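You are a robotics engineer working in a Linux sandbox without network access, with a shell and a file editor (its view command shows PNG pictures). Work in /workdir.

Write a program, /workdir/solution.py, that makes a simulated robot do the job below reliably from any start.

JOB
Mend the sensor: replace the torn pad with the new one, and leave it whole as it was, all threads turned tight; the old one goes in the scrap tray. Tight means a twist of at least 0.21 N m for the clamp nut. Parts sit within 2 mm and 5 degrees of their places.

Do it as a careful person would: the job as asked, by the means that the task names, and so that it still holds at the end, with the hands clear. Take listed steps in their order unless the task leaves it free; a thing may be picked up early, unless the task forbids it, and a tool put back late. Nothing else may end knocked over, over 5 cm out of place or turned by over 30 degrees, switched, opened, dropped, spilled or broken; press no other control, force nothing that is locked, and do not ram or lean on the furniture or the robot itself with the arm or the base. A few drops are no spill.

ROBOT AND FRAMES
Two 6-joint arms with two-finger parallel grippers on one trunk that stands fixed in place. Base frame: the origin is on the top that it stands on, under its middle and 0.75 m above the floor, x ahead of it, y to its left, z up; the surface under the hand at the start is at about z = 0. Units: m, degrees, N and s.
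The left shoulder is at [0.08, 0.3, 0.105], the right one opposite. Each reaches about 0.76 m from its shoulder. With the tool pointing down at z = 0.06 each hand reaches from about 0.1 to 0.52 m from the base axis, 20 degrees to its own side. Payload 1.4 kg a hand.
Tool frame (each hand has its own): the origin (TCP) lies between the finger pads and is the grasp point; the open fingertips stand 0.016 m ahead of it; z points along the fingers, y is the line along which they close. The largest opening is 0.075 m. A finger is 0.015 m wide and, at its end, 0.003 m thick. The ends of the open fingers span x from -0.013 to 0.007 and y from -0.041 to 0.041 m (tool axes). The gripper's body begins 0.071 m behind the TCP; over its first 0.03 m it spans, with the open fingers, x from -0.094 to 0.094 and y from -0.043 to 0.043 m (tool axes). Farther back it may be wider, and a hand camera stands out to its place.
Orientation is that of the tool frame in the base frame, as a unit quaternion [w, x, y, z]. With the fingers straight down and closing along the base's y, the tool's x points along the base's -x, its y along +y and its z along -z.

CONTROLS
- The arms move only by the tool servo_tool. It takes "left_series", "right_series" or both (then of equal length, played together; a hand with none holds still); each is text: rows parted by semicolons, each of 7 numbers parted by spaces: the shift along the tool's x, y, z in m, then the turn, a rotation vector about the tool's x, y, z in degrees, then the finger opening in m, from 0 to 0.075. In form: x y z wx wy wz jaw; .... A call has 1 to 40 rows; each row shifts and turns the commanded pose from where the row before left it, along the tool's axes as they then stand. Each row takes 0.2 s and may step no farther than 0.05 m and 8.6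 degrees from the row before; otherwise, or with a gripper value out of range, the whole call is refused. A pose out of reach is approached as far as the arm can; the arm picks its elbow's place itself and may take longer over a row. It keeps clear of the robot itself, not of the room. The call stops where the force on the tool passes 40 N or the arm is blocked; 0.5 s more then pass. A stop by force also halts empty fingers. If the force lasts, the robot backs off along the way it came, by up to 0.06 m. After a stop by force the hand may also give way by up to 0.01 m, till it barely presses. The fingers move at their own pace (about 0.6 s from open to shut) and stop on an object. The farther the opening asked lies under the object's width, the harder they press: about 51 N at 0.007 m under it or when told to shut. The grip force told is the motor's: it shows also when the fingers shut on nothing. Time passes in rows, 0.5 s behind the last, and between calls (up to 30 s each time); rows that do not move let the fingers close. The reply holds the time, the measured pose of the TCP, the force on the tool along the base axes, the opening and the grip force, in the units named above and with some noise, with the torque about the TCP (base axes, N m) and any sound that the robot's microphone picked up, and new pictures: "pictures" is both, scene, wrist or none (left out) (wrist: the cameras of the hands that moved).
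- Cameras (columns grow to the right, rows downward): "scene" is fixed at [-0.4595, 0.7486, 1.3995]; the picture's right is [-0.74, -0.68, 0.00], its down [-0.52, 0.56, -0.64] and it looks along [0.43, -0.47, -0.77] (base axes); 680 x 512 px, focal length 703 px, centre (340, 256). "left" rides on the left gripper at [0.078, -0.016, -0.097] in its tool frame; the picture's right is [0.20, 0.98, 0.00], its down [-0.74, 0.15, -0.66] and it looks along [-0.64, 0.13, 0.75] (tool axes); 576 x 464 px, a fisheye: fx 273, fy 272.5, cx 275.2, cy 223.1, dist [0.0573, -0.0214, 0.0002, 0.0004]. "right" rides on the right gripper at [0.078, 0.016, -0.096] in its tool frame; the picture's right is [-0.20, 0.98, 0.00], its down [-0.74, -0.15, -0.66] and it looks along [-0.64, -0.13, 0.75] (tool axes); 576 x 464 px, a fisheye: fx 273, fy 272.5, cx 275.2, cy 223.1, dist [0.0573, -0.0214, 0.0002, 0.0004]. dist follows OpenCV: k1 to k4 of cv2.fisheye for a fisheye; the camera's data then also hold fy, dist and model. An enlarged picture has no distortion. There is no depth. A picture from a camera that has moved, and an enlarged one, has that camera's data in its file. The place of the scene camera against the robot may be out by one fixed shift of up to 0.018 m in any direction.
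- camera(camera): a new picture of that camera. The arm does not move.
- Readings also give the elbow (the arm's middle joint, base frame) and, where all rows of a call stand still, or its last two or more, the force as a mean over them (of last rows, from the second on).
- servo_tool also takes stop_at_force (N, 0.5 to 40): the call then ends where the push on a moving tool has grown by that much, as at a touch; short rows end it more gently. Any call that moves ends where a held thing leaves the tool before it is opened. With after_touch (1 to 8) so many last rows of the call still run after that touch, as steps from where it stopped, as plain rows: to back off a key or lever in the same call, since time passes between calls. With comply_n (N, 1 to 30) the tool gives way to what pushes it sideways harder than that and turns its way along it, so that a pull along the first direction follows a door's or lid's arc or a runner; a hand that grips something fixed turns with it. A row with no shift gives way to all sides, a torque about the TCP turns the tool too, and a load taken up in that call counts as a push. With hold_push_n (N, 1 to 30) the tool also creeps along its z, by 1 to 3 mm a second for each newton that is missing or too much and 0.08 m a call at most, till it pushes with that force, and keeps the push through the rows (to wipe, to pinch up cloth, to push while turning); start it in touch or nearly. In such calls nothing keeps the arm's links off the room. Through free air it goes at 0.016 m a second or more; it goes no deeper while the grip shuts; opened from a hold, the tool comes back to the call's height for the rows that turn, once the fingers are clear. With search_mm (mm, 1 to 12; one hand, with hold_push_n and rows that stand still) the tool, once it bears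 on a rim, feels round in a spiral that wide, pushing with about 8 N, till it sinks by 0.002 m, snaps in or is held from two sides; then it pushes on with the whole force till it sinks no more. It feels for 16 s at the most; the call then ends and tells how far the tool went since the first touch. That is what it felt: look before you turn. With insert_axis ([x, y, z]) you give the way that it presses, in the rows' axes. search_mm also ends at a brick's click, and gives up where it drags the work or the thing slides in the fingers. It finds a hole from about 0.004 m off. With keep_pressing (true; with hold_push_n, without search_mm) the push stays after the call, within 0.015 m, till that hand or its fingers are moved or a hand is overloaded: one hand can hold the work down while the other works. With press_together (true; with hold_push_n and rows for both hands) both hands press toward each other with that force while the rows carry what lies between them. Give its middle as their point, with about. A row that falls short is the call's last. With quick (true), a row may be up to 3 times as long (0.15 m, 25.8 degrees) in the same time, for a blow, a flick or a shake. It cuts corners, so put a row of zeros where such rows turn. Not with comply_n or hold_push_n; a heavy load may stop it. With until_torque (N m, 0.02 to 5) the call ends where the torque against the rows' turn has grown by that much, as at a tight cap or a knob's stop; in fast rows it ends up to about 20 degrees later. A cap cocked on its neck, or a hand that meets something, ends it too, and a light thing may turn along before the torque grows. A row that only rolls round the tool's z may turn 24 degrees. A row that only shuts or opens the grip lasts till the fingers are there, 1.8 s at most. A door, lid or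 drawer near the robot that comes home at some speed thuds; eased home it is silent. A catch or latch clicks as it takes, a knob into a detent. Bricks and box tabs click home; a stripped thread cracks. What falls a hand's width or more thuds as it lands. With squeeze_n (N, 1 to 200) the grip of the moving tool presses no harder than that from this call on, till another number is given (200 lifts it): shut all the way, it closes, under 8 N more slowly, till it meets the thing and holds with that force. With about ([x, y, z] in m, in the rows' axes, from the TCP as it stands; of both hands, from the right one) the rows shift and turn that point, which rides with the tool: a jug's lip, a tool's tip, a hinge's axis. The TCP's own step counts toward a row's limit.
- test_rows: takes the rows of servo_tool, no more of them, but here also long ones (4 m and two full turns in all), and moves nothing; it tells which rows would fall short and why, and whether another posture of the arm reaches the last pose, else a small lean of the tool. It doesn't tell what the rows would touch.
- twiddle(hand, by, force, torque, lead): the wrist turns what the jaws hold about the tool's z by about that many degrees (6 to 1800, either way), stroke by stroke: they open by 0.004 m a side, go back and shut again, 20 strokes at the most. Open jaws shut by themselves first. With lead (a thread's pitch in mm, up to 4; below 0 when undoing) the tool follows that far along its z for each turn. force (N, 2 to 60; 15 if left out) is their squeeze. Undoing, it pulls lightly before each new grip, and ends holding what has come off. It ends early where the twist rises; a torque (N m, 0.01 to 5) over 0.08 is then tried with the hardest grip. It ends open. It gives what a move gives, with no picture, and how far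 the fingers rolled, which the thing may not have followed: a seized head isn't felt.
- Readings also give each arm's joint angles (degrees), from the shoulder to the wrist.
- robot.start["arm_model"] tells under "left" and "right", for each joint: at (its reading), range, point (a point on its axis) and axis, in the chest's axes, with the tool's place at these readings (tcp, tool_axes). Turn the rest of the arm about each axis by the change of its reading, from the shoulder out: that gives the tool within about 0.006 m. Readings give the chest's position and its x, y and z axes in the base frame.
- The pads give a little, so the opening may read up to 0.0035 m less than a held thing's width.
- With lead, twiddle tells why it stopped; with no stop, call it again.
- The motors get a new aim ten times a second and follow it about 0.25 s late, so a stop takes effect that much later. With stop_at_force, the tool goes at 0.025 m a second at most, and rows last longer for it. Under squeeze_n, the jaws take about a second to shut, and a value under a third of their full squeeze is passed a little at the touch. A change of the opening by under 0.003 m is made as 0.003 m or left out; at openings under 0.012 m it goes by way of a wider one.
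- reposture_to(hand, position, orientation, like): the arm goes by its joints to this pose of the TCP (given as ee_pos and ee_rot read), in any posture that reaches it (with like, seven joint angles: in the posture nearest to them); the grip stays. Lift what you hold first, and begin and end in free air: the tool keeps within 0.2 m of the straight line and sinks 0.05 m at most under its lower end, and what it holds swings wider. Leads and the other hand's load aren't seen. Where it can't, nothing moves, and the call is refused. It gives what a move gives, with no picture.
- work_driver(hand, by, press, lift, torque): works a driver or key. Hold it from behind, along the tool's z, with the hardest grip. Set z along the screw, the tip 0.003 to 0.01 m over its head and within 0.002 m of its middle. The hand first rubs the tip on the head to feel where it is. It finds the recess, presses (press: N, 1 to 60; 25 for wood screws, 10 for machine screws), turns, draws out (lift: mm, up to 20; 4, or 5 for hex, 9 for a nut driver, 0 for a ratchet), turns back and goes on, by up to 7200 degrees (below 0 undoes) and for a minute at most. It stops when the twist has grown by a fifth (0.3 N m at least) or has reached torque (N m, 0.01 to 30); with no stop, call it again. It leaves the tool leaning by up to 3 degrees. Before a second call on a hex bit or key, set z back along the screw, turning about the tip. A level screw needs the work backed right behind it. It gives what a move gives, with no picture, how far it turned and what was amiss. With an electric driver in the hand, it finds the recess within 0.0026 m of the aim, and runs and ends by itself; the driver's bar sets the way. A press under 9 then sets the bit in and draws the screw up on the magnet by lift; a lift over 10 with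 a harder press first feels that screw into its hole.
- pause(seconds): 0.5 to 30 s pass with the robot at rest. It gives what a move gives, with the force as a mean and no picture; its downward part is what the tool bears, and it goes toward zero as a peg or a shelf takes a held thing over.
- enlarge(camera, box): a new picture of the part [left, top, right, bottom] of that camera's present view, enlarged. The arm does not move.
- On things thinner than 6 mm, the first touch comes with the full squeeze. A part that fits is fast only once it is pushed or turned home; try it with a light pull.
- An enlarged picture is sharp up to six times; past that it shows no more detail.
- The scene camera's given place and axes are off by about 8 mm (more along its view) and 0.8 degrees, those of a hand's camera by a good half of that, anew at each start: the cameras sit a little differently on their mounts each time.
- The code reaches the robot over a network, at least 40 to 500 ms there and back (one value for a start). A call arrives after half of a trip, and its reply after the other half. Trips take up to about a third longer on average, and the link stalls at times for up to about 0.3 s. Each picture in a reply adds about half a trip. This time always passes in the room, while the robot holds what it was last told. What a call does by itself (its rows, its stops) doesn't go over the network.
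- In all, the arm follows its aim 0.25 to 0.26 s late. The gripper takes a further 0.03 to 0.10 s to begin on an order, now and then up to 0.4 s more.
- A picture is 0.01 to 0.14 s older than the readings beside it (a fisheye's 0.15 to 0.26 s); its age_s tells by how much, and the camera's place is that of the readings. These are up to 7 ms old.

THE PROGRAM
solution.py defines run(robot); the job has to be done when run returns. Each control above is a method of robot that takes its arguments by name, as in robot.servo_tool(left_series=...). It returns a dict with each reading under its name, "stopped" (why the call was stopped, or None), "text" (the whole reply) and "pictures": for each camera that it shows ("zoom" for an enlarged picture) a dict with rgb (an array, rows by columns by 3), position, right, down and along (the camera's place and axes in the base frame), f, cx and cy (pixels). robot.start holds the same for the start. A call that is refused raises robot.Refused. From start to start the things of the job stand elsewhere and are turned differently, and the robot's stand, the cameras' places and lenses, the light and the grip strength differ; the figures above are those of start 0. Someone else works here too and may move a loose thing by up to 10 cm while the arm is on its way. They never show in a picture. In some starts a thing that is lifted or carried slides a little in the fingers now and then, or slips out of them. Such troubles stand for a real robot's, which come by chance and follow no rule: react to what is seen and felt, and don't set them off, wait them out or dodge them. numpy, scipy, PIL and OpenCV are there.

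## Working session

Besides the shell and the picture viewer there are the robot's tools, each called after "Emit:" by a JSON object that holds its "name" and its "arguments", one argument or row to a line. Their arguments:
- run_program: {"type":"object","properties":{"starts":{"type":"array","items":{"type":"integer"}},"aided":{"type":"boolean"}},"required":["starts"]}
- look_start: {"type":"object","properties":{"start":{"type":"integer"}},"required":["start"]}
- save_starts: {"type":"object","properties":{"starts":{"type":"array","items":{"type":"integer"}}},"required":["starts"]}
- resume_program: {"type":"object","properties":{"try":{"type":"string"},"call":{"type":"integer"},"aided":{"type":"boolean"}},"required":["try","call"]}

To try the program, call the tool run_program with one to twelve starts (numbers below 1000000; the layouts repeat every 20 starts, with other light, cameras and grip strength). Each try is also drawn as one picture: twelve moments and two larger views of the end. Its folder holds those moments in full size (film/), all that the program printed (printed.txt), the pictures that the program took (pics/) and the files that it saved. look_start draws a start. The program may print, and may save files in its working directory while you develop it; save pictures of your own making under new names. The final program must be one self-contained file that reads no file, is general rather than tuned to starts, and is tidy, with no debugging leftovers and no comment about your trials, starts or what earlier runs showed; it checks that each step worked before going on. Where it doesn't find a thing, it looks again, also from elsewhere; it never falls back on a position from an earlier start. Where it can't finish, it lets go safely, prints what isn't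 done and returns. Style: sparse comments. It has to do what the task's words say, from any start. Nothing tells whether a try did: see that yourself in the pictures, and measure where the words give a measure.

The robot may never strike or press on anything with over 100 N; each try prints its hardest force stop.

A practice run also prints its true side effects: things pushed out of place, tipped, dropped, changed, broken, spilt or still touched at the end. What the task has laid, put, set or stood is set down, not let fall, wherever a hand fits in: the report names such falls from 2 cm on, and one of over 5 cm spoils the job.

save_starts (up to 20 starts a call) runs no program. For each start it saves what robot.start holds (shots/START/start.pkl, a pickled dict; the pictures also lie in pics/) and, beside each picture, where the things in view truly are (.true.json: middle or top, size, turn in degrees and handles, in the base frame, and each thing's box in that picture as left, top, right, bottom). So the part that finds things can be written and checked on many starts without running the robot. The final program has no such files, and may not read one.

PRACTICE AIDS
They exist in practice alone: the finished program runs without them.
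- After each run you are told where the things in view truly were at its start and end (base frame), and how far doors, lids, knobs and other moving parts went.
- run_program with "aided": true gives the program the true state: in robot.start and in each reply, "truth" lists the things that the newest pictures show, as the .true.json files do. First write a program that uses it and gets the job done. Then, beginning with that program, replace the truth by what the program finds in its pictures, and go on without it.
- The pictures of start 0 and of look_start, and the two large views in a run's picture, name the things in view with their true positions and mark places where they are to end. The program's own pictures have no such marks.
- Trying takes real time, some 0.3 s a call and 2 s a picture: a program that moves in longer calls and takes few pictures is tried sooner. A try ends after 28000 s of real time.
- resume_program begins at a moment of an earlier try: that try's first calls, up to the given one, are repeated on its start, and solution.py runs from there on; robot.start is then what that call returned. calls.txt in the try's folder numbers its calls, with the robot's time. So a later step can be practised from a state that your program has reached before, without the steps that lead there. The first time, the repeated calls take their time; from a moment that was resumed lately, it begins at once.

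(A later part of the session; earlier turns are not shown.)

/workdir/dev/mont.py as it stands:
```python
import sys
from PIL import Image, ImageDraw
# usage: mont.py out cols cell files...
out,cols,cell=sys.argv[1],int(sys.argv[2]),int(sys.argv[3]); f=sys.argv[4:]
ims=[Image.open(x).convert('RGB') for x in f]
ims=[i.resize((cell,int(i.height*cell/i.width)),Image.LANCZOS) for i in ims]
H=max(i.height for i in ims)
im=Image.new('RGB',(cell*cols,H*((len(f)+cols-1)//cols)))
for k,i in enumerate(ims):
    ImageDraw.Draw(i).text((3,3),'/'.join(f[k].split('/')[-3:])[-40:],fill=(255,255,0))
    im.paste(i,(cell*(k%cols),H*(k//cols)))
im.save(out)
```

Emit:
{"name": "run_program", "arguments": {
  "starts": [112,113,114,115,116,117,118,119,120,121,122,123]
}}

```text
start 112: the program ran to its end; ended at 1296 s after 878 calls; force stops 0; side effects: none; picture: runs/029_start112/film.png
truly, at the start (base frame, m): touch sensor middle [0.164, -0.037, 0.032], turned -60.0 degrees; pad middle [0.272, 0.297, 0.017], turned 62.0 degrees; clamp frame middle [0.164, -0.037, 0.052], turned -60.0 degrees; clamp nut middle [0.141, 0.003, 0.063], turned -60.0 degrees; clamp nut middle [0.187, -0.077, 0.063], turned -60.0 degrees; torn pad middle [0.164, -0.037, 0.052], turned -60.0 degrees; scrap top [0.315, -0.282, 0.004], turned -94.0 degrees; scrap tray middle [0.315, -0.282, 0.013], turned -94.0 degrees; small white box middle [0.481, 0.401, 0.034], turned -90.0 degrees; kitting board middle [0.263, 0.225, 0.004], turned -99.0 degrees; violet test lamp middle [0.436, -0.536, 0.042], turned 142.0 degrees; test lamp switch middle [0.417, -0.561, 0.03], turned to 7.0 degrees (shut -7.0, open 7.0); leaflet middle [0.509, -0.014, 0.133], turned -92.0 degrees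; mailer box lid middle [0.74, -0.097, 0.075], turned to -0.0 degrees (shut 0.0, open 125.0); tracker power switch middle [0.445, -0.7, 0.051], turned to -7.0 degrees (shut -7.0, open 7.0); blue marker box middle [0.665, -0.62, 0.034], turned -102.0 degrees
truly, at the end (base frame, m): touch sensor middle [0.168, -0.035, 0.032], turned -59.0 degrees; pad middle [0.168, -0.035, 0.052], turned -59.0 degrees; clamp frame middle [0.168, -0.035, 0.051], turned -58.0 degrees; clamp nut middle [0.144, 0.004, 0.063], turned 94.0 degrees; clamp nut middle [0.192, -0.075, 0.063], turned -120.0 degrees; torn pad middle [0.319, -0.281, 0.013], turned -119.0 degrees; scrap top [0.315, -0.282, 0.004], turned -94.0 degrees; scrap tray middle [0.315, -0.282, 0.013], turned -94.0 degrees; test lamp switch middle [0.417, -0.561, 0.03], turned to 7.0 degrees (shut -7.0, open 7.0); violet test lamp middle [0.436, -0.536, 0.042], turned 142.0 degrees; kitting board middle [0.263, 0.225, 0.004], turned -99.0 degrees; small white box middle [0.481, 0.401, 0.034], turned -90.0 degrees; grey lead middle [0.076, -0.644, 0.011]; grey plug middle [-0.022, -0.62, 0.015], turned -90.0 degrees; tracker power switch middle [0.445, -0.7, 0.051], turned to -7.0 degrees (shut -7.0, open 7.0); yellow lead middle [0.075, -0.738, 0.011]
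truly, parts that move: test lamp switch turns from -7 (shut) to 7 (open) degrees: 7 at the start, 7 to 7 on the way, 7 at the end; mailer box lid turns from 0 (shut) to 125 (open) degrees: -0 at the start, -0 to -0 on the way, -0 at the end; tracker power switch turns from -7 (shut) to 7 (open) degrees: -7 at the start, -7 to -7 on the way, -7 at the end; table scale tare button slides from 0 (shut) to 2 (open) mm: -0 at the start, -0 to -0 on the way, -0 at the end
The sensor is mended.

start 113: the program ran to its end; ended at 1374 s after 999 calls; force stops 0; side effects: none; picture: runs/029_start113/film.png
truly, at the start (base frame, m): touch sensor middle [0.378, -0.008, 0.032], turned -102.0 degrees; pad middle [0.299, 0.254, 0.017], turned -100.0 degrees; clamp frame middle [0.378, -0.008, 0.052], turned -102.0 degrees; clamp nut middle [0.387, 0.037, 0.063], turned -102.0 degrees; clamp nut middle [0.368, -0.053, 0.063], turned -102.0 degrees; torn pad middle [0.378, -0.008, 0.052], turned -102.0 degrees; scrap top [0.406, -0.413, 0.004], turned -102.0 degrees; small white box middle [0.531, 0.301, 0.034], turned -90.0 degrees; scrap tray middle [0.406, -0.413, 0.013], turned -102.0 degrees; kitting board middle [0.306, 0.2, 0.004], turned -108.0 degrees; leaflet middle [0.575, -0.1, 0.133], turned -90.0 degrees; table scale tare button middle [0.244, 0.57, 0.019], slid to -0.0 (shut 0.0, open 0.002); table scale middle [0.33, 0.625, 0.009], turned -90.0 degrees; violet test lamp middle [0.486, -0.636, 0.042], turned 142.0 degrees; test lamp switch middle [0.467, -0.661, 0.03], turned to 7.0 degrees (shut -7.0, open 7.0); mailer box lid middle [0.79, -0.197, 0.075], turned to -0.0 degrees (shut 0.0, open 125.0)
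truly, at the end (base frame, m): touch sensor middle [0.377, -0.008, 0.032], turned -101.0 degrees; pad middle [0.377, -0.008, 0.052], turned 79.0 degrees; clamp frame middle [0.378, -0.008, 0.051], turned -101.0 degrees; clamp nut middle [0.386, 0.038, 0.063], turned -177.0 degrees; clamp nut middle [0.368, -0.053, 0.063], turned -134.0 degrees; torn pad middle [0.407, -0.413, 0.013], turned 87.0 degrees; scrap top [0.406, -0.413, 0.004], turned -102.0 degrees; table scale tare button middle [0.244, 0.57, 0.019], slid to -0.0 (shut 0.0, open 0.002); scrap tray middle [0.406, -0.413, 0.013], turned -102.0 degrees; table scale middle [0.33, 0.625, 0.009], turned -90.0 degrees; kitting board middle [0.306, 0.2, 0.004], turned -108.0 degrees; small white box middle [0.531, 0.301, 0.034], turned -90.0 degrees; grey lead middle [0.126, -0.744, 0.011]; grey plug middle [0.028, -0.72, 0.015], turned -90.0 degrees; test lamp switch middle [0.467, -0.661, 0.03], turned to 7.0 degrees (shut -7.0, open 7.0); violet test lamp middle [0.486, -0.636, 0.042], turned 142.0 degrees
truly, parts that move: table scale tare button slides from 0 (shut) to 2 (open) mm: -0 at the start, -0 to -0 on the way, -0 at the end; test lamp switch turns from -7 (shut) to 7 (open) degrees: 7 at the start, 7 to 7 on the way, 7 at the end; mailer box lid turns from 0 (shut) to 125 (open) degrees: -0 at the start, -0 to -0 on the way, -0 at the end; tracker power switch turns from -7 (shut) to 7 (open) degrees: -7 at the start, -7 to -7 on the way, -7 at the end
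The sensor is mended.

start 114: the program ran to its end; ended at 1188 s after 796 calls; force stops 0; side effects: none; picture: runs/029_start114/film.png
truly, at the start (base frame, m): touch sensor middle [0.319, -0.003, 0.032], turned -28.0 degrees; pad middle [0.407, 0.337, 0.017], turned -95.0 degrees; clamp frame middle [0.319, -0.003, 0.052], turned -28.0 degrees; clamp nut middle [0.278, 0.018, 0.063], turned -28.0 degrees; clamp nut middle [0.359, -0.025, 0.063], turned -28.0 degrees; torn pad middle [0.319, -0.003, 0.052], turned -28.0 degrees; scrap top [0.364, -0.256, 0.004], turned -57.0 degrees; scrap tray middle [0.364, -0.256, 0.013], turned -57.0 degrees; kitting board middle [0.363, 0.348, 0.004], turned -80.0 degrees; small white box middle [0.531, 0.451, 0.034], turned -90.0 degrees; violet test lamp middle [0.486, -0.486, 0.042], turned 142.0 degrees; test lamp switch middle [0.467, -0.511, 0.03], turned to 7.0 degrees (shut -7.0, open 7.0); leaflet middle [0.561, 0.067, 0.133], turned -90.0 degrees; tracker power switch middle [0.495, -0.65, 0.051], turned to -7.0 degrees (shut -7.0, open 7.0); grey lead middle [0.126, -0.594, 0.011]; log key middle [0.495, -0.7, 0.048], slid to -0.0 (shut 0.0, open 0.005)
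truly, at the end (base frame, m): touch sensor middle [0.319, -0.003, 0.032], turned -27.0 degrees; pad middle [0.319, -0.003, 0.052], turned 153.0 degrees; clamp frame middle [0.318, -0.004, 0.051], turned -27.0 degrees; clamp nut middle [0.278, 0.018, 0.063], turned 164.0 degrees; clamp nut middle [0.36, -0.024, 0.063], turned -95.0 degrees; torn pad middle [0.362, -0.256, 0.013], turned -85.0 degrees; scrap top [0.364, -0.256, 0.004], turned -57.0 degrees; grey lead middle [0.126, -0.594, 0.011]; kitting board middle [0.363, 0.348, 0.004], turned -80.0 degrees; scrap tray middle [0.364, -0.256, 0.013], turned -57.0 degrees; test lamp switch middle [0.467, -0.511, 0.03], turned to 7.0 degrees (shut -7.0, open 7.0); violet test lamp middle [0.486, -0.486, 0.042], turned 142.0 degrees; grey plug middle [0.028, -0.57, 0.015], turned -90.0 degrees; yellow lead middle [0.125, -0.688, 0.011]; grey plug middle [0.028, -0.618, 0.015], turned -90.0 degrees; tracker power switch middle [0.495, -0.65, 0.051], turned to -7.0 degrees (shut -7.0, open 7.0)
truly, parts that move: test lamp switch turns from -7 (shut) to 7 (open) degrees: 7 at the start, 7 to 7 on the way, 7 at the end; tracker power switch turns from -7 (shut) to 7 (open) degrees: -7 at the start, -7 to -7 on the way, -7 at the end; log key slides from 0 (shut) to 5 (open) mm: -0 at the start, -0 to -0 on the way, -0 at the end; table scale tare button slides from 0 (shut) to 2 (open) mm: -0 at the start, -0 to -0 on the way, -0 at the end; mailer box lid turns from 0 (shut) to 125 (open) degrees: -0 at the start, -0 to -0 on the way, -0 at the end
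Looking again: the new pad does not go in
Looking again: the clamp frame does not go in
Looking again: the clamp nut is not where it was
The sensor is mended.

start 115: the program ran to its end; ended at 1269 s after 723 calls; force stops 0; side effects: none; picture: runs/029_start115/film.png
truly, at the start (base frame, m): touch sensor middle [0.235, 0.011, 0.032], turned -65.0 degrees; pad middle [0.287, 0.405, 0.016], turned -14.0 degrees; clamp frame middle [0.235, 0.012, 0.052], turned -65.0 degrees; clamp nut middle [0.216, 0.053, 0.063], turned -65.0 degrees; clamp nut middle [0.254, -0.03, 0.063], turned -65.0 degrees; torn pad middle [0.235, 0.011, 0.052], turned -65.0 degrees; scrap top [0.325, -0.217, 0.004], turned -103.0 degrees; scrap tray middle [0.325, -0.217, 0.013], turned -103.0 degrees; kitting board middle [0.254, 0.312, 0.004], turned -68.0 degrees; leaflet middle [0.494, 0.122, 0.133], turned -92.0 degrees; small white box middle [0.481, 0.451, 0.034], turned -90.0 degrees; violet test lamp middle [0.436, -0.486, 0.042], turned 142.0 degrees; test lamp switch middle [0.417, -0.511, 0.03], turned to 7.0 degrees (shut -7.0, open 7.0); tracker power switch middle [0.445, -0.65, 0.051], turned to -7.0 degrees (shut -7.0, open 7.0); blue marker box middle [0.665, -0.57, 0.034], turned -102.0 degrees; log key middle [0.445, -0.7, 0.048], slid to -0.0 (shut 0.0, open 0.005)
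truly, at the end (base frame, m): touch sensor middle [0.234, 0.011, 0.032], turned -65.0 degrees; pad middle [0.234, 0.011, 0.052], turned -65.0 degrees; clamp frame middle [0.234, 0.01, 0.051], turned -65.0 degrees; clamp nut middle [0.215, 0.053, 0.063], turned 161.0 degrees; clamp nut middle [0.254, -0.031, 0.063], turned 128.0 degrees; torn pad middle [0.329, -0.214, 0.013], turned -120.0 degrees; scrap top [0.325, -0.216, 0.004], turned -103.0 degrees; kitting board middle [0.254, 0.312, 0.004], turned -68.0 degrees; test lamp switch middle [0.417, -0.511, 0.03], turned to 7.0 degrees (shut -7.0, open 7.0); grey lead middle [0.076, -0.594, 0.011]; violet test lamp middle [0.436, -0.486, 0.042], turned 142.0 degrees; small white box middle [0.481, 0.451, 0.034], turned -90.0 degrees; scrap tray middle [0.325, -0.216, 0.013], turned -103.0 degrees; grey plug middle [-0.022, -0.57, 0.015], turned -90.0 degrees; yellow lead middle [0.075, -0.688, 0.011]; grey plug middle [-0.022, -0.618, 0.015], turned -90.0 degrees
truly, parts that move: test lamp switch turns from -7 (shut) to 7 (open) degrees: 7 at the start, 7 to 7 on the way, 7 at the end; tracker power switch turns from -7 (shut) to 7 (open) degrees: -7 at the start, -7 to -7 on the way, -7 at the end; log key slides from 0 (shut) to 5 (open) mm: -0 at the start, -0 to -0 on the way, -0 at the end; table scale tare button slides from 0 (shut) to 2 (open) mm: -0 at the start, -0 to -0 on the way, -0 at the end; mailer box lid turns from 0 (shut) to 125 (open) degrees: -0 at the start, -0 to -0 on the way, -0 at the end
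Looking again: the clamp frame slipped out of the fingers
Looking again: the new pad is not where it was
Looking again: the clamp frame does not go in
Looking again: the clamp nut slipped out of the fingers
The sensor is mended.

start 116: the program ran to its end; ended at 1102 s after 673 calls; force stops 0; side effects: none; picture: runs/029_start116/film.png
truly, at the start (base frame, m): touch sensor middle [0.332, -0.086, 0.032], turned -73.0 degrees; pad middle [0.293, 0.226, 0.017], turned 126.0 degrees; clamp frame middle [0.332, -0.086, 0.052], turned -73.0 degrees; clamp nut middle [0.318, -0.042, 0.063], turned -73.0 degrees; clamp nut middle [0.345, -0.13, 0.063], turned -73.0 degrees; torn pad middle [0.332, -0.086, 0.052], turned -73.0 degrees; scrap top [0.374, -0.302, 0.004], turned -71.0 degrees; scrap tray middle [0.374, -0.302, 0.013], turned -71.0 degrees; small white box middle [0.531, 0.351, 0.034], turned -90.0 degrees; kitting board middle [0.333, 0.195, 0.004], turned -108.0 degrees; leaflet middle [0.533, 0.011, 0.133], turned -90.0 degrees; violet test lamp middle [0.486, -0.586, 0.042], turned 142.0 degrees; test lamp switch middle [0.467, -0.611, 0.03], turned to 7.0 degrees (shut -7.0, open 7.0); table scale tare button middle [0.244, 0.62, 0.019], slid to -0.0 (shut 0.0, open 0.002); table scale middle [0.33, 0.675, 0.009], turned -90.0 degrees; mailer box lid middle [0.79, -0.147, 0.075], turned to -0.0 degrees (shut 0.0, open 125.0)
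truly, at the end (base frame, m): touch sensor middle [0.333, -0.085, 0.032], turned -73.0 degrees; pad middle [0.333, -0.085, 0.052], turned 107.0 degrees; clamp frame middle [0.333, -0.086, 0.051], turned -73.0 degrees; clamp nut middle [0.32, -0.041, 0.063], turned -49.0 degrees; clamp nut middle [0.346, -0.129, 0.063], turned -100.0 degrees; torn pad middle [0.376, -0.306, 0.013], turned 92.0 degrees; scrap top [0.374, -0.302, 0.004], turned -71.0 degrees; table scale tare button middle [0.244, 0.62, 0.019], slid to -0.0 (shut 0.0, open 0.002); scrap tray middle [0.374, -0.302, 0.013], turned -71.0 degrees; table scale middle [0.33, 0.675, 0.009], turned -90.0 degrees; kitting board middle [0.332, 0.195, 0.004], turned -108.0 degrees; grey lead middle [0.126, -0.694, 0.011]; test lamp switch middle [0.467, -0.611, 0.03], turned to 7.0 degrees (shut -7.0, open 7.0); violet test lamp middle [0.486, -0.586, 0.042], turned 142.0 degrees; grey plug middle [0.028, -0.67, 0.015], turned -90.0 degrees; small white box middle [0.531, 0.351, 0.034], turned -90.0 degrees
truly, parts that move: test lamp switch turns from -7 (shut) to 7 (open) degrees: 7 at the start, 7 to 7 on the way, 7 at the end; table scale tare button slides from 0 (shut) to 2 (open) mm: -0 at the start, -0 to -0 on the way, -0 at the end; mailer box lid turns from 0 (shut) to 125 (open) degrees: -0 at the start, -0 to -0 on the way, -0 at the end
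The sensor is mended.

start 117: the program ran to its end; ended at 1265 s after 710 calls; force stops 0; side effects: none; picture: runs/029_start117/film.png
truly, at the start (base frame, m): touch sensor middle [0.263, 0.025, 0.032], turned -45.0 degrees; pad middle [0.261, 0.273, 0.017], turned 37.0 degrees; clamp frame middle [0.263, 0.025, 0.052], turned -45.0 degrees; clamp nut middle [0.23, 0.057, 0.063], turned -45.0 degrees; clamp nut middle [0.296, -0.007, 0.063], turned -45.0 degrees; torn pad middle [0.263, 0.025, 0.052], turned -45.0 degrees; scrap top [0.356, -0.33, 0.004], turned -72.0 degrees; scrap tray middle [0.356, -0.33, 0.013], turned -72.0 degrees; small white box middle [0.481, 0.401, 0.034], turned -90.0 degrees; kitting board middle [0.266, 0.331, 0.004], turned -106.0 degrees; violet test lamp middle [0.436, -0.536, 0.042], turned 142.0 degrees; test lamp switch middle [0.417, -0.561, 0.03], turned to 7.0 degrees (shut -7.0, open 7.0); leaflet middle [0.492, 0.023, 0.133], turned -93.0 degrees; mailer box lid middle [0.74, -0.097, 0.075], turned to -0.0 degrees (shut 0.0, open 125.0); tracker power switch middle [0.445, -0.7, 0.051], turned to -7.0 degrees (shut -7.0, open 7.0); blue marker box middle [0.665, -0.62, 0.034], turned -102.0 degrees
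truly, at the end (base frame, m): touch sensor middle [0.263, 0.025, 0.032], turned -45.0 degrees; pad middle [0.263, 0.025, 0.052], turned -45.0 degrees; clamp frame middle [0.263, 0.025, 0.051], turned -45.0 degrees; clamp nut middle [0.23, 0.057, 0.063], turned -133.0 degrees; clamp nut middle [0.296, -0.008, 0.063], turned 98.0 degrees; torn pad middle [0.354, -0.332, 0.013], turned -58.0 degrees; scrap top [0.356, -0.33, 0.004], turned -72.0 degrees; kitting board middle [0.266, 0.33, 0.004], turned -106.0 degrees; scrap tray middle [0.356, -0.33, 0.013], turned -72.0 degrees; test lamp switch middle [0.417, -0.561, 0.03], turned to 7.0 degrees (shut -7.0, open 7.0); violet test lamp middle [0.436, -0.536, 0.042], turned 142.0 degrees; small white box middle [0.481, 0.401, 0.034], turned -90.0 degrees; grey lead middle [0.076, -0.644, 0.011]; table scale middle [0.28, 0.725, 0.009], turned -90.0 degrees; tracker power switch middle [0.445, -0.7, 0.051], turned to -7.0 degrees (shut -7.0, open 7.0); grey plug middle [-0.022, -0.62, 0.015], turned -90.0 degrees
truly, parts that move: test lamp switch turns from -7 (shut) to 7 (open) degrees: 7 at the start, 7 to 7 on the way, 7 at the end; mailer box lid turns from 0 (shut) to 125 (open) degrees: -0 at the start, -0 to -0 on the way, -0 at the end; tracker power switch turns from -7 (shut) to 7 (open) degrees: -7 at the start, -7 to -7 on the way, -7 at the end; log key slides from 0 (shut) to 5 (open) mm: -0 at the start, -0 to -0 on the way, -0 at the end; calibration key slides from 0 (shut) to 5 (open) mm: -0 at the start, -0 to -0 on the way, -0 at the end; table scale tare button slides from 0 (shut) to 2 (open) mm: -0 at the start, -0 to -0 on the way, -0 at the end
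The sensor is mended.

start 118: the program ran to its end; ended at 1091 s after 672 calls; force stops 0; side effects: none; picture: runs/029_start118/film.png
truly, at the start (base frame, m): touch sensor middle [0.287, 0.086, 0.032], turned -146.0 degrees; pad middle [0.378, 0.377, 0.009], turned -23.0 degrees; clamp frame middle [0.287, 0.086, 0.052], turned -146.0 degrees; clamp nut middle [0.324, 0.112, 0.063], turned -146.0 degrees; clamp nut middle [0.249, 0.06, 0.063], turned -146.0 degrees; torn pad middle [0.287, 0.086, 0.052], turned -146.0 degrees; scrap top [0.319, -0.299, 0.004], turned -98.0 degrees; kitting board middle [0.377, 0.273, 0.004], turned -90.0 degrees; scrap tray middle [0.319, -0.299, 0.013], turned -98.0 degrees; small white box middle [0.481, 0.401, 0.034], turned -90.0 degrees; leaflet middle [0.507, -0.102, 0.133], turned -90.0 degrees; violet test lamp middle [0.436, -0.536, 0.042], turned 142.0 degrees; test lamp switch middle [0.417, -0.561, 0.03], turned to 7.0 degrees (shut -7.0, open 7.0); mailer box lid middle [0.74, -0.097, 0.075], turned to -0.0 degrees (shut 0.0, open 125.0); tracker power switch middle [0.445, -0.7, 0.051], turned to -7.0 degrees (shut -7.0, open 7.0); blue marker box middle [0.665, -0.62, 0.034], turned -102.0 degrees
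truly, at the end (base frame, m): touch sensor middle [0.287, 0.084, 0.032], turned -145.0 degrees; pad middle [0.288, 0.084, 0.052], turned -145.0 degrees; clamp frame middle [0.288, 0.085, 0.051], turned -145.0 degrees; clamp nut middle [0.325, 0.111, 0.063], turned 112.0 degrees; clamp nut middle [0.249, 0.058, 0.063], turned 120.0 degrees; torn pad middle [0.32, -0.301, 0.013], turned -179.0 degrees; scrap top [0.319, -0.299, 0.004], turned -98.0 degrees; scrap tray middle [0.319, -0.299, 0.013], turned -98.0 degrees; test lamp switch middle [0.417, -0.561, 0.03], turned to 7.0 degrees (shut -7.0, open 7.0); violet test lamp middle [0.436, -0.536, 0.042], turned 142.0 degrees; kitting board middle [0.377, 0.273, 0.004], turned -90.0 degrees; table scale tare button middle [0.194, 0.67, 0.019], slid to -0.0 (shut 0.0, open 0.002); small white box middle [0.482, 0.402, 0.034], turned -90.0 degrees; grey lead middle [0.076, -0.644, 0.011]; table scale middle [0.28, 0.725, 0.009], turned -90.0 degrees; grey plug middle [-0.022, -0.62, 0.015], turned -90.0 degrees
truly, parts that move: test lamp switch turns from -7 (shut) to 7 (open) degrees: 7 at the start, 7 to 7 on the way, 7 at the end; mailer box lid turns from 0 (shut) to 125 (open) degrees: -0 at the start, -0 to -0 on the way, -0 at the end; tracker power switch turns from -7 (shut) to 7 (open) degrees: -7 at the start, -7 to -7 on the way, -7 at the end; log key slides from 0 (shut) to 5 (open) mm: -0 at the start, -0 to -0 on the way, -0 at the end; calibration key slides from 0 (shut) to 5 (open) mm: -0 at the start, -0 to -0 on the way, -0 at the end; table scale tare button slides from 0 (shut) to 2 (open) mm: -0 at the start, -0 to -0 on the way, -0 at the end
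The sensor is mended.

start 119: the program ran to its end; ended at 1297 s after 773 calls; force stops 0; side effects: none; picture: runs/029_start119/film.png
truly, at the start (base frame, m): touch sensor middle [0.237, 0.004, 0.032], turned -124.0 degrees; pad middle [0.309, 0.238, 0.017], turned 47.0 degrees; clamp frame middle [0.237, 0.004, 0.052], turned -124.0 degrees; clamp nut middle [0.263, 0.042, 0.063], turned -124.0 degrees; clamp nut middle [0.212, -0.035, 0.063], turned -124.0 degrees; torn pad middle [0.237, 0.004, 0.052], turned -124.0 degrees; scrap top [0.448, -0.297, 0.004], turned -89.0 degrees; scrap tray middle [0.448, -0.297, 0.013], turned -89.0 degrees; kitting board middle [0.292, 0.283, 0.004], turned -93.0 degrees; small white box middle [0.531, 0.351, 0.034], turned -90.0 degrees; violet test lamp middle [0.486, -0.586, 0.042], turned 142.0 degrees; leaflet middle [0.551, 0.014, 0.133], turned -89.0 degrees; test lamp switch middle [0.467, -0.611, 0.03], turned to 7.0 degrees (shut -7.0, open 7.0); table scale middle [0.33, 0.675, 0.009], turned -90.0 degrees; mailer box lid middle [0.79, -0.147, 0.075], turned to -0.0 degrees (shut 0.0, open 125.0)
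truly, at the end (base frame, m): touch sensor middle [0.238, 0.003, 0.032], turned -124.0 degrees; pad middle [0.239, 0.003, 0.052], turned -124.0 degrees; clamp frame middle [0.239, 0.003, 0.051], turned -124.0 degrees; clamp nut middle [0.264, 0.041, 0.063], turned -160.0 degrees; clamp nut middle [0.212, -0.035, 0.063], turned -135.0 degrees; torn pad middle [0.448, -0.298, 0.013], turned 90.0 degrees; scrap top [0.448, -0.297, 0.004], turned -89.0 degrees; kitting board middle [0.292, 0.283, 0.004], turned -93.0 degrees; table scale tare button middle [0.244, 0.62, 0.019], slid to -0.0 (shut 0.0, open 0.002); grey lead middle [0.126, -0.694, 0.011]; table scale middle [0.33, 0.675, 0.009], turned -90.0 degrees; scrap tray middle [0.448, -0.297, 0.013], turned -89.0 degrees; grey plug middle [0.028, -0.67, 0.015], turned -90.0 degrees; test lamp switch middle [0.467, -0.611, 0.03], turned to 7.0 degrees (shut -7.0, open 7.0); small white box middle [0.531, 0.351, 0.034], turned -90.0 degrees; violet test lamp middle [0.486, -0.586, 0.042], turned 142.0 degrees
truly, parts that move: test lamp switch turns from -7 (shut) to 7 (open) degrees: 7 at the start, 7 to 7 on the way, 7 at the end; mailer box lid turns from 0 (shut) to 125 (open) degrees: -0 at the start, -0 to -0 on the way, -0 at the end; tracker power switch turns from -7 (shut) to 7 (open) degrees: -7 at the start, -7 to -7 on the way, -7 at the end; table scale tare button slides from 0 (shut) to 2 (open) mm: -0 at the start, -0 to -0 on the way, -0 at the end
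Looking again: the clamp nut slipped out of the fingers
Looking again: the clamp frame slipped out of the fingers
Looking again: the right hand met something
Looking again: the clamp frame is not where it was
Looking again: the clamp nut slipped out of the fingers
The sensor is mended.

start 120: the program ran to its end; ended at 1240 s after 736 calls; force stops 0; side effects: none; picture: runs/029_start120/film.png
truly, at the start (base frame, m): touch sensor middle [0.192, 0.065, 0.032], turned -124.0 degrees; pad middle [0.277, 0.241, 0.013], turned 3.0 degrees; clamp frame middle [0.192, 0.065, 0.052], turned -124.0 degrees; clamp nut middle [0.218, 0.103, 0.063], turned -124.0 degrees; clamp nut middle [0.166, 0.027, 0.063], turned -124.0 degrees; torn pad middle [0.192, 0.065, 0.052], turned -124.0 degrees; scrap top [0.271, -0.248, 0.004], turned -104.0 degrees; kitting board middle [0.279, 0.354, 0.004], turned -121.0 degrees; scrap tray middle [0.271, -0.248, 0.013], turned -104.0 degrees; small white box middle [0.481, 0.451, 0.034], turned -90.0 degrees; violet test lamp middle [0.436, -0.486, 0.042], turned 142.0 degrees; test lamp switch middle [0.417, -0.511, 0.03], turned to 7.0 degrees (shut -7.0, open 7.0); leaflet middle [0.502, -0.047, 0.133], turned -88.0 degrees; tracker power switch middle [0.445, -0.65, 0.051], turned to -7.0 degrees (shut -7.0, open 7.0); log key middle [0.445, -0.7, 0.048], slid to -0.0 (shut 0.0, open 0.005); mailer box lid middle [0.74, -0.047, 0.075], turned to -0.0 degrees (shut 0.0, open 125.0)
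truly, at the end (base frame, m): touch sensor middle [0.193, 0.065, 0.032], turned -125.0 degrees; pad middle [0.194, 0.065, 0.052], turned -125.0 degrees; clamp frame middle [0.194, 0.065, 0.051], turned -125.0 degrees; clamp nut middle [0.22, 0.103, 0.063], turned 111.0 degrees; clamp nut middle [0.167, 0.027, 0.063], turned -80.0 degrees; torn pad middle [0.273, -0.249, 0.013], turned 177.0 degrees; scrap top [0.271, -0.248, 0.004], turned -104.0 degrees; kitting board middle [0.279, 0.354, 0.004], turned -121.0 degrees; grey lead middle [0.076, -0.594, 0.011]; scrap tray middle [0.271, -0.248, 0.013], turned -104.0 degrees; test lamp switch middle [0.417, -0.511, 0.03], turned to 7.0 degrees (shut -7.0, open 7.0); small white box middle [0.481, 0.451, 0.034], turned -90.0 degrees; violet test lamp middle [0.436, -0.486, 0.042], turned 142.0 degrees; grey plug middle [-0.022, -0.57, 0.015], turned -90.0 degrees; yellow lead middle [0.075, -0.688, 0.011]; grey plug middle [-0.022, -0.618, 0.015], turned -90.0 degrees
truly, parts that move: test lamp switch turns from -7 (shut) to 7 (open) degrees: 7 at the start, 7 to 7 on the way, 7 at the end; tracker power switch turns from -7 (shut) to 7 (open) degrees: -7 at the start, -7 to -7 on the way, -7 at the end; log key slides from 0 (shut) to 5 (open) mm: -0 at the start, -0 to -0 on the way, -0 at the end; mailer box lid turns from 0 (shut) to 125 (open) degrees: -0 at the start, -0 to -0 on the way, -0 at the end; calibration key slides from 0 (shut) to 5 (open) mm: -0 at the start, -0 to -0 on the way, -0 at the end; table scale tare button slides from 0 (shut) to 2 (open) mm: -0 at the start, -0 to -0 on the way, -0 at the end; record key slides from 0 (shut) to 5 (open) mm: -0 at the start, -0 to -0 on the way, -0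 at the end
Looking again: the new pad is not where it was
The sensor is mended.

start 121: the program ran to its end; ended at 1302 s after 691 calls; force stops 0; side effects: none; picture: runs/029_start121/film.png
truly, at the start (base frame, m): touch sensor middle [0.265, 0.044, 0.032], turned -73.0 degrees; pad middle [0.337, 0.244, 0.017], turned 40.0 degrees; clamp frame middle [0.265, 0.044, 0.052], turned -73.0 degrees; clamp nut middle [0.252, 0.087, 0.063], turned -73.0 degrees; clamp nut middle [0.279, 0.0, 0.063], turned -73.0 degrees; torn pad middle [0.265, 0.044, 0.052], turned -73.0 degrees; scrap top [0.369, -0.233, 0.004], turned -106.0 degrees; kitting board middle [0.373, 0.248, 0.004], turned -90.0 degrees; scrap tray middle [0.369, -0.233, 0.013], turned -106.0 degrees; small white box middle [0.531, 0.401, 0.034], turned -90.0 degrees; leaflet middle [0.565, 0.089, 0.133], turned -91.0 degrees; violet test lamp middle [0.486, -0.536, 0.042], turned 142.0 degrees; test lamp switch middle [0.467, -0.561, 0.03], turned to 7.0 degrees (shut -7.0, open 7.0); tracker power switch middle [0.495, -0.7, 0.051], turned to -7.0 degrees (shut -7.0, open 7.0); mailer box lid middle [0.79, -0.097, 0.075], turned to -0.0 degrees (shut 0.0, open 125.0)
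truly, at the end (base frame, m): touch sensor middle [0.266, 0.043, 0.032], turned -72.0 degrees; pad middle [0.266, 0.044, 0.052], turned -72.0 degrees; clamp frame middle [0.265, 0.044, 0.051], turned -72.0 degrees; clamp nut middle [0.252, 0.087, 0.063], turned 138.0 degrees; clamp nut middle [0.28, 0.0, 0.063], turned 25.0 degrees; torn pad middle [0.367, -0.236, 0.013], turned -88.0 degrees; scrap top [0.369, -0.233, 0.004], turned -106.0 degrees; grey lead middle [0.126, -0.644, 0.011]; table scale tare button middle [0.244, 0.67, 0.019], slid to -0.0 (shut 0.0, open 0.002); scrap tray middle [0.369, -0.233, 0.013], turned -106.0 degrees; test lamp switch middle [0.467, -0.561, 0.03], turned to 7.0 degrees (shut -7.0, open 7.0); kitting board middle [0.373, 0.248, 0.004], turned -90.0 degrees; violet test lamp middle [0.486, -0.536, 0.042], turned 142.0 degrees; grey plug middle [0.028, -0.62, 0.015], turned -90.0 degrees; grey plug middle [0.028, -0.668, 0.015], turned -90.0 degrees; yellow lead middle [0.125, -0.738, 0.011]
truly, parts that move: test lamp switch turns from -7 (shut) to 7 (open) degrees: 7 at the start, 7 to 7 on the way, 7 at the end; tracker power switch turns from -7 (shut) to 7 (open) degrees: -7 at the start, -7 to -7 on the way, -7 at the end; mailer box lid turns from 0 (shut) to 125 (open) degrees: -0 at the start, -0 to -0 on the way, -0 at the end; log key slides from 0 (shut) to 5 (open) mm: -0 at the start, -0 to -0 on the way, -0 at the end; table scale tare button slides from 0 (shut) to 2 (open) mm: -0 at the start, -0 to -0 on the way, -0 at the end
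The sensor is mended.

start 122: the program ran to its end; ended at 1280 s after 723 calls; force stops 0; side effects: none; picture: runs/029_start122/film.png
truly, at the start (base frame, m): touch sensor middle [0.31, -0.006, 0.032], turned -131.0 degrees; pad middle [0.294, 0.416, 0.016], turned -173.0 degrees; clamp frame middle [0.31, -0.006, 0.052], turned -131.0 degrees; clamp nut middle [0.34, 0.028, 0.063], turned -131.0 degrees; clamp nut middle [0.28, -0.041, 0.063], turned -131.0 degrees; torn pad middle [0.31, -0.006, 0.052], turned -131.0 degrees; scrap top [0.317, -0.221, 0.004], turned -73.0 degrees; kitting board middle [0.328, 0.343, 0.004], turned -88.0 degrees; scrap tray middle [0.317, -0.221, 0.013], turned -73.0 degrees; violet test lamp middle [0.436, -0.436, 0.042], turned 142.0 degrees; test lamp switch middle [0.417, -0.461, 0.03], turned to 7.0 degrees (shut -7.0, open 7.0); leaflet middle [0.525, 0.1, 0.133], turned -90.0 degrees; small white box middle [0.481, 0.501, 0.034], turned -90.0 degrees; tracker power switch middle [0.445, -0.6, 0.051], turned to -7.0 degrees (shut -7.0, open 7.0); blue marker box middle [0.665, -0.52, 0.034], turned -102.0 degrees; log key middle [0.445, -0.65, 0.048], slid to -0.0 (shut 0.0, open 0.005)
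truly, at the end (base frame, m): touch sensor middle [0.31, -0.006, 0.032], turned -131.0 degrees; pad middle [0.311, -0.006, 0.052], turned -131.0 degrees; clamp frame middle [0.31, -0.007, 0.051], turned -131.0 degrees; clamp nut middle [0.341, 0.028, 0.063], turned 77.0 degrees; clamp nut middle [0.28, -0.041, 0.063], turned 71.0 degrees; torn pad middle [0.32, -0.219, 0.013], turned -124.0 degrees; scrap top [0.317, -0.221, 0.004], turned -73.0 degrees; kitting board middle [0.328, 0.343, 0.004], turned -88.0 degrees; grey lead middle [0.076, -0.544, 0.011]; test lamp switch middle [0.417, -0.461, 0.03], turned to 7.0 degrees (shut -7.0, open 7.0); grey plug middle [-0.022, -0.52, 0.015], turned -90.0 degrees; small white box middle [0.481, 0.501, 0.034], turned -90.0 degrees; yellow lead middle [0.075, -0.638, 0.011]; violet test lamp middle [0.436, -0.436, 0.042], turned 142.0 degrees; scrap tray middle [0.317, -0.221, 0.013], turned -73.0 degrees; grey plug middle [-0.022, -0.568, 0.015], turned -90.0 degrees
truly, parts that move: test lamp switch turns from -7 (shut) to 7 (open) degrees: 7 at the start, 7 to 7 on the way, 7 at the end; tracker power switch turns from -7 (shut) to 7 (open) degrees: -7 at the start, -7 to -7 on the way, -7 at the end; log key slides from 0 (shut) to 5 (open) mm: -0 at the start, -0 to -0 on the way, -0 at the end; calibration key slides from 0 (shut) to 5 (open) mm: -0 at the start, -0 to -0 on the way, -0 at the end; mailer box lid turns from 0 (shut) to 125 (open) degrees: -0 at the start, -0 to -0 on the way, -0 at the end; table scale tare button slides from 0 (shut) to 2 (open) mm: -0 at the start, -0 to -0 on the way, -0 at the end
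Looking again: the clamp nut is not where it was
The sensor is mended.

start 123: the program ran to its end; ended at 1260 s after 709 calls; force stops 0; side effects: none; picture: runs/029_start123/film.png
truly, at the start (base frame, m): touch sensor middle [0.319, 0.085, 0.032], turned -88.0 degrees; pad middle [0.311, 0.324, 0.017], turned -92.0 degrees; clamp frame middle [0.319, 0.085, 0.052], turned -88.0 degrees; clamp nut middle [0.318, 0.131, 0.063], turned -88.0 degrees; clamp nut middle [0.321, 0.039, 0.063], turned -88.0 degrees; torn pad middle [0.319, 0.085, 0.052], turned -88.0 degrees; scrap top [0.326, -0.178, 0.004], turned -121.0 degrees; kitting board middle [0.356, 0.302, 0.004], turned -78.0 degrees; scrap tray middle [0.326, -0.178, 0.013], turned -121.0 degrees; small white box middle [0.531, 0.451, 0.034], turned -90.0 degrees; violet test lamp middle [0.486, -0.486, 0.042], turned 142.0 degrees; test lamp switch middle [0.467, -0.511, 0.03], turned to 7.0 degrees (shut -7.0, open 7.0); leaflet middle [0.558, 0.095, 0.133], turned -90.0 degrees; tracker power switch middle [0.495, -0.65, 0.051], turned to -7.0 degrees (shut -7.0, open 7.0); log key middle [0.495, -0.7, 0.048], slid to -0.0 (shut 0.0, open 0.005); blue marker box middle [0.715, -0.57, 0.034], turned -102.0 degrees
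truly, at the end (base frame, m): touch sensor middle [0.32, 0.084, 0.032], turned -88.0 degrees; pad middle [0.32, 0.084, 0.052], turned 92.0 degrees; clamp frame middle [0.32, 0.085, 0.051], turned -88.0 degrees; clamp nut middle [0.318, 0.13, 0.063], turned 111.0 degrees; clamp nut middle [0.321, 0.038, 0.063], turned -9.0 degrees; torn pad middle [0.33, -0.178, 0.013], turned -145.0 degrees; scrap top [0.326, -0.178, 0.004], turned -121.0 degrees; test lamp switch middle [0.467, -0.511, 0.03], turned to 7.0 degrees (shut -7.0, open 7.0); kitting board middle [0.356, 0.302, 0.004], turned -78.0 degrees; grey lead middle [0.126, -0.594, 0.011]; violet test lamp middle [0.486, -0.486, 0.042], turned 142.0 degrees; scrap tray middle [0.326, -0.178, 0.013], turned -121.0 degrees; grey plug middle [0.028, -0.57, 0.015], turned -90.0 degrees; yellow lead middle [0.125, -0.688, 0.011]; tracker power switch middle [0.495, -0.65, 0.051], turned to -7.0 degrees (shut -7.0, open 7.0); grey plug middle [0.028, -0.618, 0.015], turned -90.0 degrees
truly, parts that move: test lamp switch turns from -7 (shut) to 7 (open) degrees: 7 at the start, 7 to 7 on the way, 7 at the end; tracker power switch turns from -7 (shut) to 7 (open) degrees: -7 at the start, -7 to -7 on the way, -7 at the end; log key slides from 0 (shut) to 5 (open) mm: -0 at the start, -0 to -0 on the way, -0 at the end; calibration key slides from 0 (shut) to 5 (open) mm: -0 at the start, -0 to -0 on the way, -0 at the end; table scale tare button slides from 0 (shut) to 2 (open) mm: -0 at the start, -0 to -0 on the way, -0 at the end
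Looking again: the clamp nut is not where it was
Looking again: the clamp nut slipped out of the fingers
The sensor is mended.
```

View /workdir/runs/029_start119/film.png

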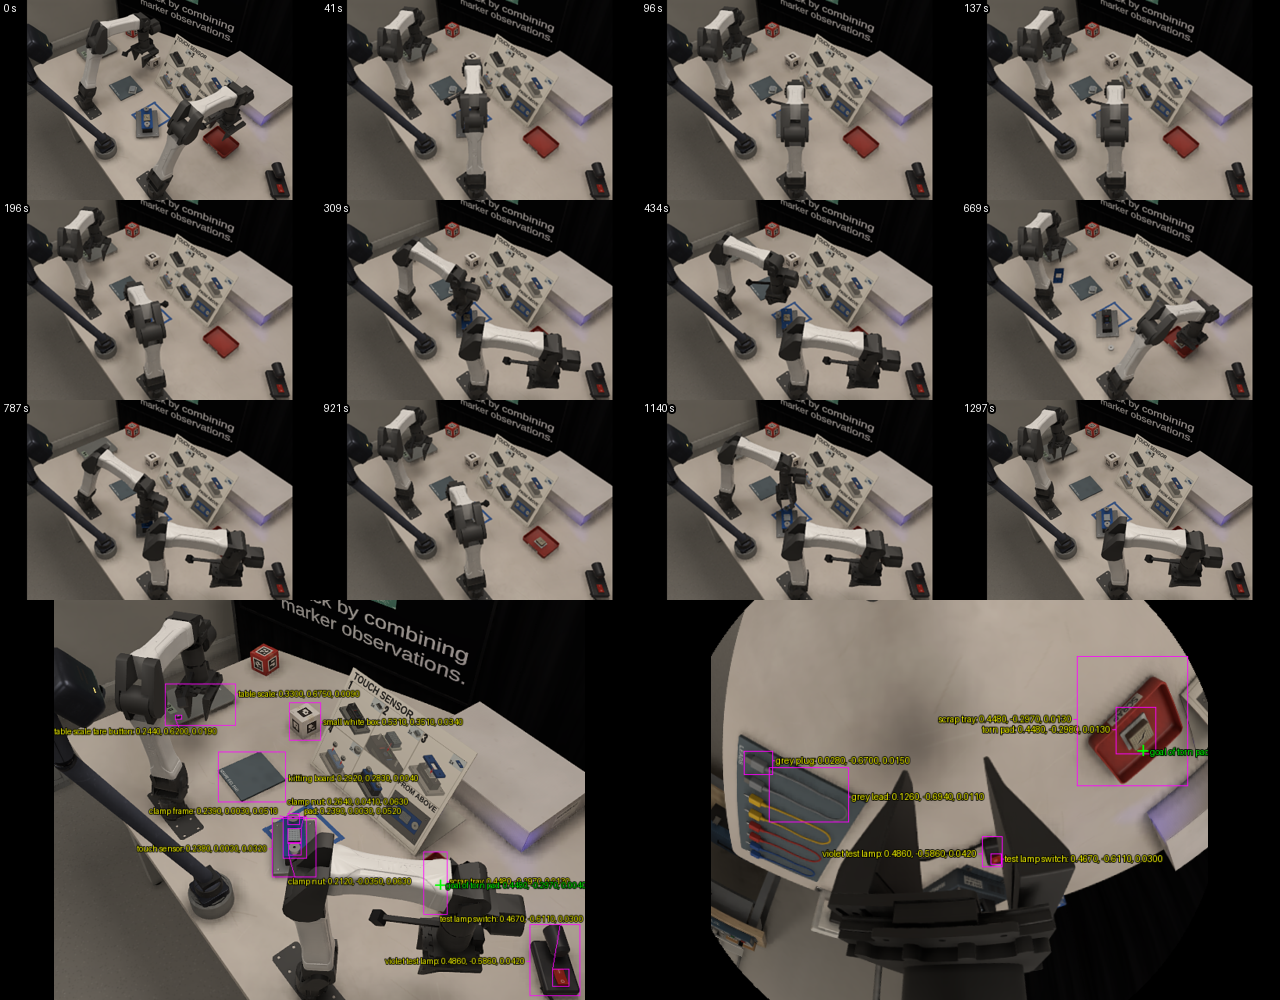

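```bash
cd /workdir && ls runs/029_start119 && ls runs/029_start119/film && ls runs/029_start119/pics | wc -l && head -c 1500 runs/029_start119/calls.txt && tail -n 30 runs/029_start119/calls.txt | cut -c1-260; cat runs/029_start119/printed.txt
```

```text
calls.txt
film
film.png
pics
printed.txt
solution.py
00_0s.png
01_41s.png
02_96s.png
03_137s.png
04_196s.png
05_309s.png
06_434s.png
07_669s.png
08_787s.png
09_921s.png
10_1140s.png
11_1297s.png
364
1 2.6 s servo_tool
2 5.3 s servo_tool
3 5.4 s enlarge
4 10.7 s servo_tool
5 10.8 s camera
6 11.7 s enlarge
7 15.6 s servo_tool
8 15.7 s enlarge
9 20.0 s servo_tool
10 20.1 s enlarge
11 20.4 s enlarge
12 27.0 s servo_tool
13 32.0 s servo_tool
14 32.1 s camera
15 32.7 s enlarge
16 36.4 s servo_tool
17 36.4 s enlarge
18 40.8 s servo_tool
19 40.9 s enlarge
20 44.4 s servo_tool
21 44.4 s camera
22 45.1 s enlarge
23 47.9 s servo_tool
24 50.1 s servo_tool
25 50.2 s camera
26 50.4 s enlarge
27 50.5 s enlarge
28 50.7 s enlarge
29 50.8 s enlarge
30 53.6 s servo_tool
31 57.3 s servo_tool
32 57.4 s camera
33 64.9 s servo_tool
34 66.3 s servo_tool
35 66.4 s enlarge
36 68.1 s servo_tool
37 72.1 s servo_tool
38 73.5 s servo_tool
39 73.6 s enlarge
40 75.2 s servo_tool
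41 79.2 s servo_tool
42 80.6 s servo_tool
43 80.7 s enlarge
44 83.3 s servo_tool
45 83.4 s enlarge
46 84.6 s servo_tool
47 89.3 s servo_tool
48 90.3 s servo_tool
49 95.0 s servo_tool
50 95.0 s enlarge
51 96.3 s servo_tool
52 97.3 s servo_tool
53 102.0 s servo_tool
54 103.0 s servo_tool
55 107.7 s servo_tool
56 107.7 s enlarge
57 109.2 s servo_tool
58 110.2 s servo_tool
59 111.2 s servo_tool
60 116.0 s servo_tool
61 117.0 s servo_tool
62 121.6 s servo_tool
63 121.7 s enlarge
64 123.1 s servo_tool
65 124.0 s servo_tool
66 128.7 s servo_tool
67 129.7 s servo_tool
68 134.4 s servo_tool
69 134.4 s enlarge
70 135.9 s servo_tool
71 136.9 s servo_tool
72 141.6 s servo_tool
73 142.6 s servo_tool
74 147.2 s servo_tool
75 147.3 s enlarge
744 1253.8 s servo_tool
745 1254.8 s servo_tool
746 1255.8 s servo_tool
747 1256.8 s servo_tool
748 1257.7 s servo_tool
749 1258.7 s servo_tool
750 1259.7 s servo_tool
751 1260.7 s servo_tool
752 1261.8 s servo_tool
753 1262.7 s servo_tool
754 1263.7 s servo_tool
755 1264.7 s servo_tool
756 1265.7 s servo_tool
757 1266.7 s servo_tool
758 1268.1 s servo_tool
759 1270.1 s servo_tool
760 1270.2 s enlarge
761 1270.7 s enlarge
762 1272.2 s servo_tool
763 1278.5 s servo_tool
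764 1281.3 s servo_tool
765 1281.3 s enlarge
766 1281.8 s enlarge
767 1284.7 s servo_tool
768 1289.6 s servo_tool
769 1289.6 s enlarge
770 1290.6 s enlarge
771 1291.5 s servo_tool
772 1296.3 s servo_tool
773 1297.1 s servo_tool
Looking again: the clamp nut slipped out of the fingers
Looking again: the clamp frame slipped out of the fingers
Looking again: the right hand met something
Looking again: the clamp frame is not where it was
Looking again: the clamp nut slipped out of the fingers
The sensor is mended.
```

```bash
cd /workdir && L=""; for d in runs/029_*; do L="$L $(ls $d/pics/*.png | tail -2 | head -1)"; done; echo $L | tr ' ' '\n' | head -3; python dev/mont.py pics/end029.png 4 330 $L; ls runs/029_start119/pics | tail -6
```

```text
runs/029_start112/pics/933_zoom.png
runs/029_start113/pics/988_zoom.png
runs/029_start114/pics/850_zoom.png
826_zoom.json
826_zoom.png
829_zoom.json
829_zoom.png
830_zoom.json
830_zoom.png
```

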